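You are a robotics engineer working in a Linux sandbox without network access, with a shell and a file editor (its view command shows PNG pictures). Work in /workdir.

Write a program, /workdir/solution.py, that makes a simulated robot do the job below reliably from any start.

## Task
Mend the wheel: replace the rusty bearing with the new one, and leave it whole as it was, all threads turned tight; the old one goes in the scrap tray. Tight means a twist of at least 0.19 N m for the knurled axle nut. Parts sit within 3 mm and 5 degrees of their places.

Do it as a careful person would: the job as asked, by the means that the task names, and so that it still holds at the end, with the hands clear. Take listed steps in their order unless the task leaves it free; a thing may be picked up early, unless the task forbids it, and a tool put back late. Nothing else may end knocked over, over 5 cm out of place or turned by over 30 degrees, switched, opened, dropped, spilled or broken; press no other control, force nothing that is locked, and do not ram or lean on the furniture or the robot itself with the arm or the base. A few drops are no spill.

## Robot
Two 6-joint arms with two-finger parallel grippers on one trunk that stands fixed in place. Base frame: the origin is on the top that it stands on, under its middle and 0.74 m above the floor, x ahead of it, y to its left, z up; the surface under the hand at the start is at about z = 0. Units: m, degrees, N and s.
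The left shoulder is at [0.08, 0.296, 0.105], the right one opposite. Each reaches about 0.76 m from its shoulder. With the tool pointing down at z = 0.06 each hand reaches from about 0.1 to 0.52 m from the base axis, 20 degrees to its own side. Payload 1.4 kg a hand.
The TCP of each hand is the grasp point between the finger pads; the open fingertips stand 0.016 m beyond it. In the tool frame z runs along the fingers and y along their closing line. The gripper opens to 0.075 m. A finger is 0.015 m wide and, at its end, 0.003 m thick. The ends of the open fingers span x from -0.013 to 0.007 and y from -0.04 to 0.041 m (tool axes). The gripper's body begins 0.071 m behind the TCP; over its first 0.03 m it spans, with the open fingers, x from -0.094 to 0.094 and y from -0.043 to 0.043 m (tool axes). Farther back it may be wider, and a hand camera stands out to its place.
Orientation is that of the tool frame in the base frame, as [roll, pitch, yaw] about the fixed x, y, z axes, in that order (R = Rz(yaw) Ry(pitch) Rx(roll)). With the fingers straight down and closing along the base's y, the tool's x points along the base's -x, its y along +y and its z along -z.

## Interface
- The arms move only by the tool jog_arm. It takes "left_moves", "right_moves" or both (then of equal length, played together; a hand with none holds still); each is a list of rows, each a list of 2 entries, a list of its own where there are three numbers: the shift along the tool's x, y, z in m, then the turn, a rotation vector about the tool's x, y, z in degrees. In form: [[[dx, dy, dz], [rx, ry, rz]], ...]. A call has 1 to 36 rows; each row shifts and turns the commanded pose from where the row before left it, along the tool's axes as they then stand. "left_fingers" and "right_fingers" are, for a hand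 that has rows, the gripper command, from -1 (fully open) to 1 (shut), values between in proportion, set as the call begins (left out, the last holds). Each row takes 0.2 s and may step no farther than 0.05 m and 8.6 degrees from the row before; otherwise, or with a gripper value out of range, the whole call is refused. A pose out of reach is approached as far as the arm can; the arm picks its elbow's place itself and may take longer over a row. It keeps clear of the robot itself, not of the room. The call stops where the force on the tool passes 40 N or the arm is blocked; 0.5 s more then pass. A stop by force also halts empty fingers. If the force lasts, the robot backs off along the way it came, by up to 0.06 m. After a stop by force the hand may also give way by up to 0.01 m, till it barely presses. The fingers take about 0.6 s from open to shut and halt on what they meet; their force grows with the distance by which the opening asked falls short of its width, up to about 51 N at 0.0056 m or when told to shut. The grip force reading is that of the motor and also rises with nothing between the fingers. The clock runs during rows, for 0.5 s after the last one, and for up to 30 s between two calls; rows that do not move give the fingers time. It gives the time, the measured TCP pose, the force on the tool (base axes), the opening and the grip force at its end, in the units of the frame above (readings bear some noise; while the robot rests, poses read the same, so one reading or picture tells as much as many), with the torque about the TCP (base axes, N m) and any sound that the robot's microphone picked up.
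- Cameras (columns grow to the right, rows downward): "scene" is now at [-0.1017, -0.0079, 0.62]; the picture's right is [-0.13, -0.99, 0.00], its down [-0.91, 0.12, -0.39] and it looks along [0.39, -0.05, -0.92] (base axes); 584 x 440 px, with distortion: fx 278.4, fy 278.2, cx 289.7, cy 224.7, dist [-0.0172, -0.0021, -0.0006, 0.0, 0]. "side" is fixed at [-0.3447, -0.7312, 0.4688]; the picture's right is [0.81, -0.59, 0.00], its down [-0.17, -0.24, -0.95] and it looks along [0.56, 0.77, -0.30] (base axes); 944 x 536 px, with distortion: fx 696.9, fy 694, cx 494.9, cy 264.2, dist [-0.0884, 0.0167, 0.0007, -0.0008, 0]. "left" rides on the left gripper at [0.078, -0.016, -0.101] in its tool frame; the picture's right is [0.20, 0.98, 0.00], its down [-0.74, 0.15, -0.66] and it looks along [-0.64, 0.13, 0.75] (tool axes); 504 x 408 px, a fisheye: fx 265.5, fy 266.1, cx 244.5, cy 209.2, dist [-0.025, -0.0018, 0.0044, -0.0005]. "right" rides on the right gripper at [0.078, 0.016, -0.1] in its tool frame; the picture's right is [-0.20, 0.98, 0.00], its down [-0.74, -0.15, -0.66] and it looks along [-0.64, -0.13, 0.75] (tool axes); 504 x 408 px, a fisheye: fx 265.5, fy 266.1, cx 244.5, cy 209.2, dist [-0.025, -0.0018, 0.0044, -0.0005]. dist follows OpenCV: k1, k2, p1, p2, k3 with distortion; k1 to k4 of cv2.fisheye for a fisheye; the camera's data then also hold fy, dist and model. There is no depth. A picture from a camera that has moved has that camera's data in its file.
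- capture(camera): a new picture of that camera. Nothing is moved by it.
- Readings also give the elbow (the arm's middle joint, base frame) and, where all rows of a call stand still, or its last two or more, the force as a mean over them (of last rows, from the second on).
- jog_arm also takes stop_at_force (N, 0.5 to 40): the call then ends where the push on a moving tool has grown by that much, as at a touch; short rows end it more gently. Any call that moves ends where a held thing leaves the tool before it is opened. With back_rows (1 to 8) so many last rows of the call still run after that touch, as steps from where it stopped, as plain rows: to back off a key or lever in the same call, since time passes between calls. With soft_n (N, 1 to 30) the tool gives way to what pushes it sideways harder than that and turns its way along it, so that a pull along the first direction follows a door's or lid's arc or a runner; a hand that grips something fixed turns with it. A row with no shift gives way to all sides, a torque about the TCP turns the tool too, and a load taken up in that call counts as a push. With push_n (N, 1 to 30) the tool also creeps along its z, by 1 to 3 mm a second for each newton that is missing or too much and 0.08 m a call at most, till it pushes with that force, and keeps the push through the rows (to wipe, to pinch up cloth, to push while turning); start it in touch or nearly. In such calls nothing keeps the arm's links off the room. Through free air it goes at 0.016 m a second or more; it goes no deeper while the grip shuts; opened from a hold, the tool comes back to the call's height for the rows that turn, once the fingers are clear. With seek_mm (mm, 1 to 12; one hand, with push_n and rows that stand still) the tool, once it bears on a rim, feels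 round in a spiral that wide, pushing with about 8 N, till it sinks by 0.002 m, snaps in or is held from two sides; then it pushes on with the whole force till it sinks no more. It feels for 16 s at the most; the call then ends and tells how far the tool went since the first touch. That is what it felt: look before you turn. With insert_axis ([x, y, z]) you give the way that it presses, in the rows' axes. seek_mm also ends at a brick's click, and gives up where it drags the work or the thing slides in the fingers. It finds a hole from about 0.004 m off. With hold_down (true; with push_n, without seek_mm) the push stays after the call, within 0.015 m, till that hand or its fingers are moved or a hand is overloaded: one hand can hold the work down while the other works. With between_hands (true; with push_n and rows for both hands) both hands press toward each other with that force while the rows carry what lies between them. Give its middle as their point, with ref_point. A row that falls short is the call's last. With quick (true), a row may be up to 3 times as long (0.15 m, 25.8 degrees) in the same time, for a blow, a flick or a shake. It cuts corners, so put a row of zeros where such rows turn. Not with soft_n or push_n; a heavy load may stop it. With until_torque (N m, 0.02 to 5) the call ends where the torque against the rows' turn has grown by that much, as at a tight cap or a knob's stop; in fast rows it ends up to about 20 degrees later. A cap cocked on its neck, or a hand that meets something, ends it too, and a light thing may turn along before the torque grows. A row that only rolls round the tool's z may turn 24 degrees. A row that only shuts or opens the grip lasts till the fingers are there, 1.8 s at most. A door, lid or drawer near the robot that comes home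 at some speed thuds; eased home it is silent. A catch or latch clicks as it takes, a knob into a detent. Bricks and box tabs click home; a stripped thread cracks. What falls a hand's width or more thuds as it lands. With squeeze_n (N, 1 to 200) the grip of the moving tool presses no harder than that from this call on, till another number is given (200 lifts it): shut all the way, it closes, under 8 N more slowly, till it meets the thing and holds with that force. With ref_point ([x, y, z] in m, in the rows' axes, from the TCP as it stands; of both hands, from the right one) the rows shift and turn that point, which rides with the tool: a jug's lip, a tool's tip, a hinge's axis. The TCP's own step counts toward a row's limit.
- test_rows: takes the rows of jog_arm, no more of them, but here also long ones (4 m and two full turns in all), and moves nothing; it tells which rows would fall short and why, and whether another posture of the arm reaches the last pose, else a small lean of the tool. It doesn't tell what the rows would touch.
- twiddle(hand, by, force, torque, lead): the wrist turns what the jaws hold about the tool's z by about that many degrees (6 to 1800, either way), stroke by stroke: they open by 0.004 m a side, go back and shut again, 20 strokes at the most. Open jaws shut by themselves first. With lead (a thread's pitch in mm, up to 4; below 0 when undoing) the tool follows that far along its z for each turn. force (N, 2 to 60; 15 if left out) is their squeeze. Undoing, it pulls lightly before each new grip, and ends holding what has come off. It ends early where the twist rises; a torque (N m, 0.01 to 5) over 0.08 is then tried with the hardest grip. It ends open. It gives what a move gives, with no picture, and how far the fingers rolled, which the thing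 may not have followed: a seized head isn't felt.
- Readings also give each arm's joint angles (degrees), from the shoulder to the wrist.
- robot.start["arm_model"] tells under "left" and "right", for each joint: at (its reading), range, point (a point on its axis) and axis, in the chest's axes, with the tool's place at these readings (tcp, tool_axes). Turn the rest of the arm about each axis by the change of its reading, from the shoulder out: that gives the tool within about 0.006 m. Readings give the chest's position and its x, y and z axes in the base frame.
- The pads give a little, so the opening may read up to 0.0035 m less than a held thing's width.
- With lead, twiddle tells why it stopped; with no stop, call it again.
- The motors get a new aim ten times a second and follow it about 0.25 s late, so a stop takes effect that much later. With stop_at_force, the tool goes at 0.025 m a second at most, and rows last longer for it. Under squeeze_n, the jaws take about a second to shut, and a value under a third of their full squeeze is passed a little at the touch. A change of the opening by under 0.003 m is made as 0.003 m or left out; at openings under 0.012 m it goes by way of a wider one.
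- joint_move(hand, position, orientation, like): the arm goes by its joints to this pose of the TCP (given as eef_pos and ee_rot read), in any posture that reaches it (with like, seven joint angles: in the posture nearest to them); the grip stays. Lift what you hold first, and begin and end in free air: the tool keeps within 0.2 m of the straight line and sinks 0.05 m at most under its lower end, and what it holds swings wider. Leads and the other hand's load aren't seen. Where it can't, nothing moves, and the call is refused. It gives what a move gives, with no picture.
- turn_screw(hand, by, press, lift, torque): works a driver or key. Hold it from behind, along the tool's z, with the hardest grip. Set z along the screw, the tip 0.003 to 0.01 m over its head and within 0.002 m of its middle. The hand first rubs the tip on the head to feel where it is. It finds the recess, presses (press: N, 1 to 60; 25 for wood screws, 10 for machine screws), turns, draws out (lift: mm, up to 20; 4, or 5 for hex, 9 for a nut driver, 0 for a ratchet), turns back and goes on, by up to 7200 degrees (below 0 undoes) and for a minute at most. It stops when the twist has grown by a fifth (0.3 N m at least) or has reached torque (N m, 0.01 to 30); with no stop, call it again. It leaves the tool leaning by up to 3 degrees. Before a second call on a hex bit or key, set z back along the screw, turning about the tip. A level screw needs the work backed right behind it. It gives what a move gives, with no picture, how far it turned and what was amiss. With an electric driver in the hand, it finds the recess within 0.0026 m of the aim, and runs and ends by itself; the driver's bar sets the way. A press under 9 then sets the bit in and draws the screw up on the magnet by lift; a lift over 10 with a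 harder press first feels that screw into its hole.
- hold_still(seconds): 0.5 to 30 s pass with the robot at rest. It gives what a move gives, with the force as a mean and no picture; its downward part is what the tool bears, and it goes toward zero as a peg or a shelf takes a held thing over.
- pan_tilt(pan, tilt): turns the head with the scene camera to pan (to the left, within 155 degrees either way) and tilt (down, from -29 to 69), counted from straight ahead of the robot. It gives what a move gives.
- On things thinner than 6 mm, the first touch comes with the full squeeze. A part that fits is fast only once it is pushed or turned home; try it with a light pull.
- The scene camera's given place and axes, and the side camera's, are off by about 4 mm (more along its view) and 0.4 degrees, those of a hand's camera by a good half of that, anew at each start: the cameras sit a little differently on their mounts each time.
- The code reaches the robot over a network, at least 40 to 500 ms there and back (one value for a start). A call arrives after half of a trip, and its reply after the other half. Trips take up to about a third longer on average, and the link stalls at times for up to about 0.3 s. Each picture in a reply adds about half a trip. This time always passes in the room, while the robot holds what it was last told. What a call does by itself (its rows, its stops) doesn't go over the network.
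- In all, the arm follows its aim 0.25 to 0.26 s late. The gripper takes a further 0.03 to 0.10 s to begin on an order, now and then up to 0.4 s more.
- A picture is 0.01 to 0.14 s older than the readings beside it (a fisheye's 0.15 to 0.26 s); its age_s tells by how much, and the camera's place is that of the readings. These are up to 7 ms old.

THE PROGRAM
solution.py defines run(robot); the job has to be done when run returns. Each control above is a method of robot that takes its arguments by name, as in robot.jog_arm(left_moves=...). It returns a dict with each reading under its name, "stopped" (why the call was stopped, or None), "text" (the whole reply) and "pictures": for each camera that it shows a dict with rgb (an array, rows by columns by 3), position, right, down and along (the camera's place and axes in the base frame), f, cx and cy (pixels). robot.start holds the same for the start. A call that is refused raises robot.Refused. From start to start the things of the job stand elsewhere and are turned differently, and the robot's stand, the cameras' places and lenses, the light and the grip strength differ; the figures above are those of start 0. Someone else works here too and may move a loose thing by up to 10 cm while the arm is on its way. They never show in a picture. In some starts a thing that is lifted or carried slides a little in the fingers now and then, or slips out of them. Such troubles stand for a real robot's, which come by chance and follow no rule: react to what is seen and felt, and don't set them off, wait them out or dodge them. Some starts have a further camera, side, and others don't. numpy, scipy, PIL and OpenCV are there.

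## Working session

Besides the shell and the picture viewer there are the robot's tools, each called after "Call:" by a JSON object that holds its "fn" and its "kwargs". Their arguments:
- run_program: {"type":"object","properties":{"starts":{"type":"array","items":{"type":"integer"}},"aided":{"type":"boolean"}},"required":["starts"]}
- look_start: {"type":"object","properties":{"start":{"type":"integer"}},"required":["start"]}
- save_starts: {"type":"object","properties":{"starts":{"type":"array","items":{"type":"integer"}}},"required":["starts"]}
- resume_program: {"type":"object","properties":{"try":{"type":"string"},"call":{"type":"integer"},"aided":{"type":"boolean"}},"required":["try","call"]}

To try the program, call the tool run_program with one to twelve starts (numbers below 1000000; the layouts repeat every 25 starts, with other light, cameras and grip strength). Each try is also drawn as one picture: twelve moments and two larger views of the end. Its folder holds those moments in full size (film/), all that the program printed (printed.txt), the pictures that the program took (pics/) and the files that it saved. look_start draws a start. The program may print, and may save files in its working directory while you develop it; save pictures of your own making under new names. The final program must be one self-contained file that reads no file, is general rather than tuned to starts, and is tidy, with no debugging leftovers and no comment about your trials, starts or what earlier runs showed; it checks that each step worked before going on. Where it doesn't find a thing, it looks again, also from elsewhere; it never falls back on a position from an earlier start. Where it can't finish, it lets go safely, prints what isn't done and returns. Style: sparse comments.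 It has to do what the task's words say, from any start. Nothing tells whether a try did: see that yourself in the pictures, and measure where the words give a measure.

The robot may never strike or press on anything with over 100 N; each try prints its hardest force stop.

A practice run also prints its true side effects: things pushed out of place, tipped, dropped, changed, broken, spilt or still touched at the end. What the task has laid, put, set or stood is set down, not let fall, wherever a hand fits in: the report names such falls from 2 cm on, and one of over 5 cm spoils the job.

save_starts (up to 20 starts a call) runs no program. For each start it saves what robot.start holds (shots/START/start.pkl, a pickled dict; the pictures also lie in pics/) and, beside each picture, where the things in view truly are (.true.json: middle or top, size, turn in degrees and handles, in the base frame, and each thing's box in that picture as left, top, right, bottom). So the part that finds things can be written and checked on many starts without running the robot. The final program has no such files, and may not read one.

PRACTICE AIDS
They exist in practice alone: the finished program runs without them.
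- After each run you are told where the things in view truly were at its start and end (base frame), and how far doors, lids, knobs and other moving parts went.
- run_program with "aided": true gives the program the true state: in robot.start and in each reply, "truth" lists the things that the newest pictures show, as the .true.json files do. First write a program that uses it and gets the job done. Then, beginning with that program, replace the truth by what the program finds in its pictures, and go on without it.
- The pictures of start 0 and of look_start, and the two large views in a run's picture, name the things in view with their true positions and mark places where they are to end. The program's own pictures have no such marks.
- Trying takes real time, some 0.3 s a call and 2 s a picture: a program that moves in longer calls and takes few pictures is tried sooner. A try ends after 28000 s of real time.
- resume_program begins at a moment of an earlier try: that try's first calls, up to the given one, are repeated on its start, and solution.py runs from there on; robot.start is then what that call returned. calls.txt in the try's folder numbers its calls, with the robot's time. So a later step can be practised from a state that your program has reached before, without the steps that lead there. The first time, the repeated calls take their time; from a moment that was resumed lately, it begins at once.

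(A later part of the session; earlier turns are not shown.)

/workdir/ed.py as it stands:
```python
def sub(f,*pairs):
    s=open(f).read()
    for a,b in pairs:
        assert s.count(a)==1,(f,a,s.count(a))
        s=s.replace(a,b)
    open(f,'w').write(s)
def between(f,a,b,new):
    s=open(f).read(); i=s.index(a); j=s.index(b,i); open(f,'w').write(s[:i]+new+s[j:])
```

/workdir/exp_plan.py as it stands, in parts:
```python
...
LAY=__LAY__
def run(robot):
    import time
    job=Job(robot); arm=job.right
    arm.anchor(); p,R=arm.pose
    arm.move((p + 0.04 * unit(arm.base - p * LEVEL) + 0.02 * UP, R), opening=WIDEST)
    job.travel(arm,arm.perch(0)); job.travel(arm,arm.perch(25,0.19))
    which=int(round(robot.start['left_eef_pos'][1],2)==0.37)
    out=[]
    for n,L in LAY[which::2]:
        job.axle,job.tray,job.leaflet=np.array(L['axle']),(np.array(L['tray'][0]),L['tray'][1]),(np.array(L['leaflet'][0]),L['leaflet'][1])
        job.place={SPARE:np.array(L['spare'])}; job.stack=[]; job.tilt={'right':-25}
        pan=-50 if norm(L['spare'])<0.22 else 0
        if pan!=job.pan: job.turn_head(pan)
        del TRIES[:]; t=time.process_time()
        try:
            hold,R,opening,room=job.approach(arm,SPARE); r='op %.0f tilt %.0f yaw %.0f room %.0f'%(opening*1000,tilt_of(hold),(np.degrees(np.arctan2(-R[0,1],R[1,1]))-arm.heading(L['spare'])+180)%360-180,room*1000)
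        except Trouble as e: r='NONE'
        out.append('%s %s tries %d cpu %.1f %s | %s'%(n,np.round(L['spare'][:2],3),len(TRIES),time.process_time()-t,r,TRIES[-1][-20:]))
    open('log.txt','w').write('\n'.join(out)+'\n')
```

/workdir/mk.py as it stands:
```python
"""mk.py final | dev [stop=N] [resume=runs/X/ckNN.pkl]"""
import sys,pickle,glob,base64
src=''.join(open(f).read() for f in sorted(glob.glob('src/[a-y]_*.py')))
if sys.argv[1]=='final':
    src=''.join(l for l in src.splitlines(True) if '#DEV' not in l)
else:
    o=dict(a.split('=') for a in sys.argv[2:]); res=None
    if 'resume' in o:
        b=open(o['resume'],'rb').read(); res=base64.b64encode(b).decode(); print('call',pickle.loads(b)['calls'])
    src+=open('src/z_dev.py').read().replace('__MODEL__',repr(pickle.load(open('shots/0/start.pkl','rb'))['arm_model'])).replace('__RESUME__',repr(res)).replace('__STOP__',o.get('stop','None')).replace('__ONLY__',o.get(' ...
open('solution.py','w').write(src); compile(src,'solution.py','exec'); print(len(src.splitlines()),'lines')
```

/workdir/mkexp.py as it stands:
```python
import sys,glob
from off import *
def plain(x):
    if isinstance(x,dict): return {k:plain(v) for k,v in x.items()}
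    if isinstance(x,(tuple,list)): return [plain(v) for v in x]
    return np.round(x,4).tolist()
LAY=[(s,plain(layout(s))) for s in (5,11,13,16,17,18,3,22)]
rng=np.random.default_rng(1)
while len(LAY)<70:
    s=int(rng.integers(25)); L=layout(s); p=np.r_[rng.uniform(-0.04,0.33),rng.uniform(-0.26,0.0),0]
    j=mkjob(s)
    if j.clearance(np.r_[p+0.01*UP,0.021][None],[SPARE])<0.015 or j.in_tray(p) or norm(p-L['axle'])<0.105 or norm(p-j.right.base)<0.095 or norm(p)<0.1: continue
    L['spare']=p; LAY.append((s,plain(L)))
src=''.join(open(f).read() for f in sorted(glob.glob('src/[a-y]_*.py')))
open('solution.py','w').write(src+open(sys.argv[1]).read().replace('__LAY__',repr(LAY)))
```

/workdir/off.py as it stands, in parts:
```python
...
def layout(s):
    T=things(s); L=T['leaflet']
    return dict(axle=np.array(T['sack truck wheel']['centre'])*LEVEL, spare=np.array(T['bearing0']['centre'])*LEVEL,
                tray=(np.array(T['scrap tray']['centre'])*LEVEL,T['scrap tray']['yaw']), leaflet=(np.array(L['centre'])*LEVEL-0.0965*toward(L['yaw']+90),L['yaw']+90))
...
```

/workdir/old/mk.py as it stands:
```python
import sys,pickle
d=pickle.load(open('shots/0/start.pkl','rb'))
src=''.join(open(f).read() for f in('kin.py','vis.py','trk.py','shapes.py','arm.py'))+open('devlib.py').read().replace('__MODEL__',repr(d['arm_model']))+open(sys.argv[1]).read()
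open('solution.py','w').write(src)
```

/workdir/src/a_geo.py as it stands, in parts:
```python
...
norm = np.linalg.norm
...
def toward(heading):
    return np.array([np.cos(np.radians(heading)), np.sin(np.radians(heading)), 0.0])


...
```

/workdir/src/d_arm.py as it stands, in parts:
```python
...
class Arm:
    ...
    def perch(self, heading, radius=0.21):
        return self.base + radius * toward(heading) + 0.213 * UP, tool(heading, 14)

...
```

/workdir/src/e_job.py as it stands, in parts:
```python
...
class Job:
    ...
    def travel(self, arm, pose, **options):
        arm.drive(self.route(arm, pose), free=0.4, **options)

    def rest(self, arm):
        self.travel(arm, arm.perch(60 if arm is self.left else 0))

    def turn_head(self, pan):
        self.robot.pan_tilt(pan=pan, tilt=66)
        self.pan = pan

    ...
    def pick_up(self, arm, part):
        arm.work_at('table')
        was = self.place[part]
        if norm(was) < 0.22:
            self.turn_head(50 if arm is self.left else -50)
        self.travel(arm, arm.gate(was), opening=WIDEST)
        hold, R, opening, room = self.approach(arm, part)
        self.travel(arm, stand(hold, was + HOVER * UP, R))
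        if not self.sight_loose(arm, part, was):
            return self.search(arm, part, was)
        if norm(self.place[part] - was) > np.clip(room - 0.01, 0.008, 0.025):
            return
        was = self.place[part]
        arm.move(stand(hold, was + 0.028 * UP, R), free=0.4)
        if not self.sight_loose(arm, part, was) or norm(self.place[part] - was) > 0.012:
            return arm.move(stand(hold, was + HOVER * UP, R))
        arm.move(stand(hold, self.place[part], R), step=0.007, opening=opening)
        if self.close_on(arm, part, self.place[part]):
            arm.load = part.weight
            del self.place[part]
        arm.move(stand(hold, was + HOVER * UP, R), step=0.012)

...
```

Call:
{"fn": "run_program", "kwargs": {"starts": [5,18], "aided": true}}

```text
start 5: the program ran to its end; ended at 184 s after 748 calls; force stops 0; side effects: none; picture: runs/025_start5/film.png
truly, at the start (base frame, m): bearing middle [0.161, -0.194, 0.008], turned -138.0 degrees; sack truck wheel middle [0.165, 0.05, 0.071], turned -90.0 degrees; bearing middle [0.165, 0.05, 0.1], turned -90.0 degrees; spacer collar middle [0.165, 0.05, 0.113], turned -90.0 degrees; knurled axle nut middle [0.165, 0.05, 0.127], turned -90.0 degrees; hub cap middle [0.165, 0.05, 0.144], turned -90.0 degrees; scrap tray inside top [0.26, -0.22, 0.004], turned -90.0 degrees; leaflet middle [0.39, 0.139, 0.133], turned -95.0 degrees; scrap tray middle [0.26, -0.22, 0.018], turned -90.0 degrees; deadbolt middle [0.665, -0.01, 0.01], turned -11.0 degrees
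truly, at the end (base frame, m): bearing middle [0.161, -0.194, 0.008], turned -138.0 degrees; sack truck wheel middle [0.165, 0.05, 0.071], turned -90.0 degrees; bearing middle [0.165, 0.05, 0.1], turned -90.0 degrees; spacer collar middle [0.165, 0.05, 0.113], turned -90.0 degrees; knurled axle nut middle [0.165, 0.05, 0.127], turned -90.0 degrees; hub cap middle [0.165, 0.05, 0.144], turned -90.0 degrees; scrap tray inside top [0.26, -0.22, 0.004], turned -90.0 degrees; leaflet middle [0.39, 0.139, 0.133], turned -95.0 degrees; scrap tray middle [0.26, -0.22, 0.018], turned -90.0 degrees

start 18: the program ran to its end; ended at 82 s after 252 calls; force stops 0; side effects: none; picture: runs/025_start18/film.png
truly, at the start (base frame, m): bearing middle [0.004, -0.213, 0.008], turned 171.0 degrees; sack truck wheel middle [0.165, 0.0, 0.071], turned -90.0 degrees; bearing middle [0.165, 0.0, 0.1], turned -90.0 degrees; spacer collar middle [0.165, 0.0, 0.113], turned -90.0 degrees; knurled axle nut middle [0.165, 0.0, 0.127], turned -90.0 degrees; hub cap middle [0.165, 0.0, 0.144], turned -90.0 degrees; scrap tray inside top [0.26, -0.27, 0.004], turned -90.0 degrees; scrap tray middle [0.26, -0.27, 0.018], turned -90.0 degrees; leaflet middle [0.367, 0.088, 0.133], turned -91.0 degrees; bolt keep middle [0.315, 0.7, 0.012], turned -86.0 degrees; deadbolt middle [0.665, -0.06, 0.01], turned -11.0 degrees; door key middle [0.429, 0.785, 0.042], turned -90.0 degrees
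truly, at the end (base frame, m): bearing middle [0.004, -0.213, 0.008], turned 171.0 degrees; sack truck wheel middle [0.165, 0.0, 0.071], turned -90.0 degrees; bearing middle [0.165, 0.0, 0.1], turned -90.0 degrees; spacer collar middle [0.165, 0.0, 0.113], turned -90.0 degrees; knurled axle nut middle [0.165, 0.0, 0.127], turned -90.0 degrees; hub cap middle [0.165, 0.0, 0.144], turned -90.0 degrees; scrap tray inside top [0.26, -0.27, 0.004], turned -90.0 degrees; scrap tray middle [0.26, -0.27, 0.018], turned -90.0 degrees; leaflet middle [0.367, 0.088, 0.133], turned -91.0 degrees; bolt keep middle [0.315, 0.7, 0.012], turned -86.0 degrees; door key middle [0.429, 0.785, 0.042], turned -90.0 degrees
```

```bash
cd /workdir && cat runs/025*/log.txt | cut -c1-170
```

```text
11 [ 0.249 -0.055] tries 3 cpu 0.8 op 61 tilt -19 yaw 130 room 4 | 4 passing 30 grade 5
16 [ 0.018 -0.125] tries 2 cpu 0.9 op 61 tilt -25 yaw 110 room 36 | 6 passing 18 grade 5
18 [ 0.004 -0.213] tries 22 cpu 1.3 op 75 tilt -25 yaw 70 room 16 | 6 passing 12 grade 5
22 [ 0.13  -0.129] tries 8 cpu 1.0 op 61 tilt -19 yaw 30 room 17 | 7 passing 49 grade 5
10 [ 0.163 -0.253] tries 11 cpu 1.0 op 75 tilt -25 yaw -30 room 5 | 5 passing 37 grade 5
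3 [ 0.01  -0.155] tries 16 cpu 1.3 op 61 tilt -19 yaw 90 room 46 | 6 passing 17 grade 5
0 [ 0.064 -0.134] tries 1 cpu 0.9 op 61 tilt -25 yaw -70 room 27 | 7 passing 51 grade 5
19 [-0.025 -0.123] tries 6 cpu 1.0 op 61 tilt -25 yaw 120 room 52 | 2 passing 22 grade 5
6 [ 0.226 -0.043] tries 1 cpu 0.7 op 61 tilt -19 yaw -130 room 19 | 9 passing 52 grade 5
7 [ 0.258 -0.009] tries 1 cpu 0.9 op 61 tilt -19 yaw -110 room 12 | 2 passing 52 grade 5
3 [ 0.116 -0.107] tries 4 cpu 0.9 op 61 tilt -25 yaw -130 room 14 | 4 passing 42 grade 5
1 [ 0.099 -0.178] tries 14 cpu 1.3 op 61 tilt -25 yaw -10 room 14 | 4 passing 31 grade 5
17 [-0.038 -0.192] tries 27 cpu 1.4 op 61 tilt -19 yaw 80 room 43 | 3 passing 15 grade 5
12 [ 0.12  -0.034] tries 1 cpu 0.8 op 61 tilt -19 yaw -60 room 25 | 5 passing 40 grade 5
3 [-0.013 -0.193] tries 1 cpu 0.9 op 61 tilt -25 yaw 80 room 30 | 0 passing 12 grade 5
19 [ 0.099 -0.151] tries 3 cpu 1.0 op 61 tilt -25 yaw 0 room 24 | 4 passing 41 grade 5
14 [ 0.095 -0.143] tries 8 cpu 1.1 op 61 tilt -19 yaw -70 room 24 | 4 passing 52 grade 5
9 [ 0.065 -0.178] tries 13 cpu 1.2 op 61 tilt -25 yaw -20 room 20 | 0 passing 36 grade 5
18 [ 0.215 -0.13 ] tries 1 cpu 0.8 op 61 tilt -25 yaw 130 room 19 | 9 passing 34 grade 5
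1 [ 0.009 -0.128] tries 3 cpu 1.0 op 61 tilt -25 yaw 110 room 40 | 0 passing 20 grade 5
2 [ 0.109 -0.183] tries 4 cpu 1.0 op 61 tilt -25 yaw 0 room 16 | 6 passing 33 grade 5
14 [ 0.321 -0.097] tries 1 cpu 0.8 op 61 tilt -25 yaw 80 room 23 | 3 passing 45 grade 5
18 [ 0.101 -0.161] tries 3 cpu 0.9 op 61 tilt -25 yaw -40 room 32 | 2 passing 39 grade 5
12 [ 0.124 -0.206] tries 18 cpu 1.4 op 61 tilt -19 yaw -60 room 12 | 2 passing 23 grade 5
11 [ 0.007 -0.202] tries 31 cpu 1.6 op 75 tilt -19 yaw 60 room 23 | 3 passing 15 grade 5
3 [ 0.149 -0.223] tries 18 cpu 1.3 op 61 tilt -31 yaw 30 room 9 | 9 passing 34 grade 5
18 [ 0.159 -0.143] tries 3 cpu 0.9 op 61 tilt -19 yaw 90 room 27 | 7 passing 31 grade 5
6 [ 0.234 -0.091] tries 1 cpu 0.8 op 61 tilt -19 yaw 40 room 29 | 9 passing 29 grade 5
6 [-0.033 -0.239] tries 109 cpu 2.4 NONE |  3 passing 7 grade 0
24 [ 0.103 -0.172] tries 9 cpu 1.1 op 61 tilt -19 yaw 20 room 21 | 1 passing 47 grade 5
15 [ 0.303 -0.098] tries 1 cpu 0.8 op 61 tilt -25 yaw 70 room 26 | 6 passing 46 grade 5
20 [ 0.208 -0.08 ] tries 1 cpu 0.8 op 61 tilt -25 yaw 130 room 23 | 3 passing 43 grade 5
4 [ 0.317 -0.092] tries 1 cpu 0.8 op 61 tilt -25 yaw 90 room 22 | 2 passing 44 grade 5
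23 [-0.016 -0.217] tries 1 cpu 0.8 op 61 tilt -25 yaw 70 room 23 | 3 passing 13 grade 5
6 [ 0.145 -0.15 ] tries 1 cpu 0.9 op 61 tilt -25 yaw 60 room 27 | 7 passing 42 grade 5
5 [ 0.161 -0.194] tries 14 cpu 1.2 op 61 tilt -25 yaw 70 room 9 | 9 passing 36 grade 5
13 [ 0.028 -0.146] tries 38 cpu 1.7 op 61 tilt -19 yaw -60 room 16 | 6 passing 18 grade 5
17 [-0.003 -0.113] tries 2 cpu 0.9 op 61 tilt -25 yaw 120 room 31 | 1 passing 17 grade 5
3 [ 0.121 -0.193] tries 3 cpu 0.9 op 61 tilt -25 yaw -10 room 21 | 1 passing 48 grade 5
21 [ 0.266 -0.154] tries 1 cpu 0.8 op 61 tilt -25 yaw 60 room 28 | 8 passing 49 grade 5
21 [ 0.159 -0.174] tries 1 cpu 0.9 op 61 tilt -25 yaw 80 room 26 | 6 passing 44 grade 5
11 [ 0.035 -0.192] tries 147 cpu 4.0 NONE |  3 passing 7 grade 0
2 [ 0.16  -0.188] tries 16 cpu 1.3 op 61 tilt -25 yaw 70 room 10 | 0 passing 37 grade 5
14 [ 0.149 -0.064] tries 1 cpu 0.8 op 61 tilt -19 yaw -130 room 20 | 0 passing 52 grade 5
24 [ 0.04  -0.094] tries 4 cpu 0.9 op 61 tilt -25 yaw -120 room 19 | 9 passing 16 grade 5
22 [ 0.138 -0.027] tries 1 cpu 0.8 op 61 tilt -19 yaw -110 room 23 | 3 passing 52 grade 5
22 [ 0.209 -0.021] tries 1 cpu 0.8 op 61 tilt -25 yaw 130 room 22 | 2 passing 46 grade 5
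0 [ 0.026 -0.157] tries 164 cpu 4.8 op 61 tilt 5 yaw 50 room 26 | 6 passing 38 grade 5
10 [ 0.101 -0.071] tries 1 cpu 0.7 op 61 tilt -25 yaw -100 room 24 | 4 passing 52 grade 5
6 [ 0.161 -0.209] tries 17 cpu 1.1 op 61 tilt -25 yaw 60 room 6 | 6 passing 36 grade 5
6 [ 0.242 -0.078] tries 1 cpu 0.6 op 61 tilt -19 yaw 30 room 27 | 7 passing 25 grade 5
3 [ 0.206 -0.142] tries 1 cpu 0.7 op 61 tilt -19 yaw 20 room 26 | 6 passing 21 grade 5
14 [ 0.001 -0.207] tries 31 cpu 1.3 op 75 tilt -19 yaw 60 room 22 | 2 passing 15 grade 5
7 [ 0.247 -0.054] tries 1 cpu 0.6 op 61 tilt -19 yaw 40 room 30 | 0 passing 47 grade 5
14 [ 0.141 -0.205] tries 33 cpu 1.5 op 61 tilt -25 yaw 30 room 7 | 7 passing 43 grade 5
19 [ 0.154 -0.221] tries 25 cpu 1.3 op 61 tilt -25 yaw -60 room 3 | 3 passing 32 grade 5
24 [ 0.03  -0.158] tries 166 cpu 4.4 op 61 tilt 5 yaw 50 room 27 | 7 passing 36 grade 5
16 [ 0.093 -0.093] tries 7 cpu 0.9 op 61 tilt -25 yaw -80 room 5 | 5 passing 43 grade 5
17 [-0.034 -0.132] tries 6 cpu 0.8 op 61 tilt -25 yaw 110 room 60 | 0 passing 12 grade 5
3 [ 0.098 -0.136] tries 3 cpu 0.8 op 61 tilt -19 yaw -60 room 27 | 7 passing 35 grade 5
21 [-0.028 -0.211] tries 13 cpu 1.0 op 61 tilt -19 yaw 70 room 29 | 9 passing 18 grade 5
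17 [-0.023 -0.214] tries 14 cpu 0.9 op 61 tilt -19 yaw 70 room 24 | 4 passing 20 grade 5
4 [ 0.314 -0.012] tries 1 cpu 1.1 op 61 tilt -19 yaw 120 room 17 | 7 passing 33 grade 5
1 [-0.027 -0.148] tries 7 cpu 0.9 op 61 tilt -25 yaw 110 room 58 | 8 passing 22 grade 5
9 [ 0.04  -0.152] tries 185 cpu 5.1 op 61 tilt 5 yaw 50 room 22 | 2 passing 39 grade 5
3 [ 0.284 -0.151] tries 1 cpu 0.7 op 61 tilt -25 yaw 70 room 15 | 5 passing 33 grade 5
15 [ 0.251 -0.022] tries 1 cpu 0.7 op 61 tilt -19 yaw -100 room 27 | 7 passing 52 grade 5
21 [-0.031 -0.243] tries 86 cpu 1.8 NONE |  3 passing 1 grade 0
23 [ 0.089 -0.064] tries 1 cpu 0.8 op 61 tilt -25 yaw -110 room 30 | 0 passing 46 grade 5
22 [ 0.164 -0.115] tries 2 cpu 0.8 op 61 tilt -19 yaw 110 room 26 | 6 passing 46 grade 5
```

```bash
cd /workdir && python3 - <<'EOF'
from ed import *
sub('exp_plan.py',("pan=-50 if norm(L['spare'])<0.22 else 0","pan=round(float(np.degrees(np.arctan2(L['spare'][1],L['spare'][0]))))"))
between('mkexp.py',"LAY=[(s,plain","src=''","""LAY=[]
for h in (85,95,105,115):
    for r in (0.11,0.13,0.15,0.19):
        L=layout(13); L['spare']=np.array([0.06,-0.3,0])+r*toward(h); LAY.append(((h,r),plain(L)))
""")
EOF
python3 mkexp.py exp_plan.py
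```

```text
(no output)
```

Call:
{"fn": "run_program", "kwargs": {"starts": [5,18], "aided": true}}

```text
start 5: the program ran to its end; ended at 85 s after 351 calls; force stops 0; side effects: none; picture: runs/026_start5/film.png
truly, at the start (base frame, m): bearing middle [0.161, -0.194, 0.008], turned -138.0 degrees; sack truck wheel middle [0.165, 0.05, 0.071], turned -90.0 degrees; bearing middle [0.165, 0.05, 0.1], turned -90.0 degrees; spacer collar middle [0.165, 0.05, 0.113], turned -90.0 degrees; knurled axle nut middle [0.165, 0.05, 0.127], turned -90.0 degrees; hub cap middle [0.165, 0.05, 0.144], turned -90.0 degrees; scrap tray inside top [0.26, -0.22, 0.004], turned -90.0 degrees; leaflet middle [0.39, 0.139, 0.133], turned -95.0 degrees; scrap tray middle [0.26, -0.22, 0.018], turned -90.0 degrees; deadbolt middle [0.665, -0.01, 0.01], turned -11.0 degrees
truly, at the end (base frame, m): bearing middle [0.161, -0.194, 0.008], turned -138.0 degrees; sack truck wheel middle [0.165, 0.05, 0.071], turned -90.0 degrees; bearing middle [0.165, 0.05, 0.1], turned -90.0 degrees; spacer collar middle [0.165, 0.05, 0.113], turned -90.0 degrees; knurled axle nut middle [0.165, 0.05, 0.127], turned -90.0 degrees; hub cap middle [0.165, 0.05, 0.144], turned -90.0 degrees; scrap tray inside top [0.26, -0.22, 0.004], turned -90.0 degrees; leaflet middle [0.39, 0.139, 0.133], turned -95.0 degrees; scrap tray middle [0.26, -0.22, 0.018], turned -90.0 degrees

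start 18: the program ran to its end; ended at 44 s after 282 calls; force stops 0; side effects: none; picture: runs/026_start18/film.png
truly, at the start (base frame, m): bearing middle [0.004, -0.213, 0.008], turned 171.0 degrees; sack truck wheel middle [0.165, 0.0, 0.071], turned -90.0 degrees; bearing middle [0.165, 0.0, 0.1], turned -90.0 degrees; spacer collar middle [0.165, 0.0, 0.113], turned -90.0 degrees; knurled axle nut middle [0.165, 0.0, 0.127], turned -90.0 degrees; hub cap middle [0.165, 0.0, 0.144], turned -90.0 degrees; scrap tray inside top [0.26, -0.27, 0.004], turned -90.0 degrees; scrap tray middle [0.26, -0.27, 0.018], turned -90.0 degrees; leaflet middle [0.367, 0.088, 0.133], turned -91.0 degrees; bolt keep middle [0.315, 0.7, 0.012], turned -86.0 degrees; deadbolt middle [0.665, -0.06, 0.01], turned -11.0 degrees; door key middle [0.429, 0.785, 0.042], turned -90.0 degrees
truly, at the end (base frame, m): bearing middle [0.004, -0.213, 0.008], turned 171.0 degrees; sack truck wheel middle [0.165, 0.0, 0.071], turned -90.0 degrees; bearing middle [0.165, 0.0, 0.1], turned -90.0 degrees; spacer collar middle [0.165, 0.0, 0.113], turned -90.0 degrees; knurled axle nut middle [0.165, 0.0, 0.127], turned -90.0 degrees; hub cap middle [0.165, 0.0, 0.144], turned -90.0 degrees; scrap tray inside top [0.26, -0.27, 0.004], turned -90.0 degrees; scrap tray middle [0.26, -0.27, 0.018], turned -90.0 degrees; leaflet middle [0.367, 0.088, 0.133], turned -91.0 degrees; bolt keep middle [0.315, 0.7, 0.012], turned -86.0 degrees; door key middle [0.429, 0.785, 0.042], turned -90.0 degrees
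```

```bash
cd /workdir && cat runs/026*/log.txt | cut -c1-170 | sort
```

```text
(105, 0.11) [ 0.032 -0.194] tries 97 cpu 2.7 NONE | 4 passing -3 grade 0
(105, 0.13) [ 0.026 -0.174] tries 108 cpu 3.1 op 61 tilt -10 yaw 50 room 20 | 0 passing 24 grade 5
(105, 0.15) [ 0.021 -0.155] tries 45 cpu 1.9 op 75 tilt -19 yaw 90 room 35 | 5 passing 20 grade 5
(105, 0.19) [ 0.011 -0.116] tries 1 cpu 0.8 op 61 tilt -25 yaw 110 room 28 | 8 passing 20 grade 5
(115, 0.11) [ 0.014 -0.2  ] tries 26 cpu 1.4 op 61 tilt -19 yaw 60 room 14 | 4 passing 19 grade 5
(115, 0.13) [ 0.005 -0.182] tries 12 cpu 1.1 op 61 tilt -19 yaw 70 room 35 | 5 passing 21 grade 5
(115, 0.15) [-0.003 -0.164] tries 3 cpu 0.9 op 61 tilt -25 yaw 90 room 43 | 3 passing 16 grade 5
(115, 0.19) [-0.02  -0.128] tries 5 cpu 0.9 op 61 tilt -25 yaw 110 room 49 | 9 passing 19 grade 5
(85, 0.11) [ 0.07 -0.19] tries 18 cpu 1.2 op 61 tilt -25 yaw -10 room 8 | 8 passing 18 grade 5
(85, 0.13) [ 0.071 -0.17 ] tries 38 cpu 1.8 op 61 tilt -19 yaw -10 room 14 | 4 passing 19 grade 5
(85, 0.15) [ 0.073 -0.151] tries 120 cpu 3.7 op 61 tilt -10 yaw -20 room 16 | 6 passing 25 grade 5
(85, 0.19) [ 0.077 -0.111] tries 19 cpu 1.4 op 61 tilt -25 yaw -110 room 8 | 8 passing 21 grade 5
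(95, 0.11) [ 0.05 -0.19] tries 91 cpu 2.7 NONE | 4 passing -3 grade 0
(95, 0.13) [ 0.049 -0.17 ] tries 158 cpu 4.4 op 75 tilt -25 yaw -30 room 8 | 4 passing -2 grade 0
(95, 0.15) [ 0.047 -0.151] tries 61 cpu 2.3 op 61 tilt -19 yaw -40 room 13 | 3 passing 14 grade 5
(95, 0.19) [ 0.043 -0.111] tries 3 cpu 0.9 op 61 tilt -31 yaw 120 room 24 | 4 passing 22 grade 5
```

```bash
cd /workdir && python3 - <<'EOF'
from ed import *
f='src/e_job.py'
sub(f,("            self.turn_head(50 if arm is self.left else -50)","            self.turn_head(round(np.degrees(np.arctan2(was[1], was[0]))))"),
("""        self.travel(arm, arm.perch(60 if arm is self.left else 0))
""","""        self.travel(arm, arm.perch(60 if arm is self.left else 0))
        if self.pan:
            self.turn_head(0)
"""),
("""    def turn_head(self, pan):
""","""    def turn_head(self, pan):
        \"\"\"The head's pole leans away from where it looks, which also makes room for an arm.\"\"\"
"""))
EOF
python3 mk.py dev undo=1
```

```text
1531 lines
```

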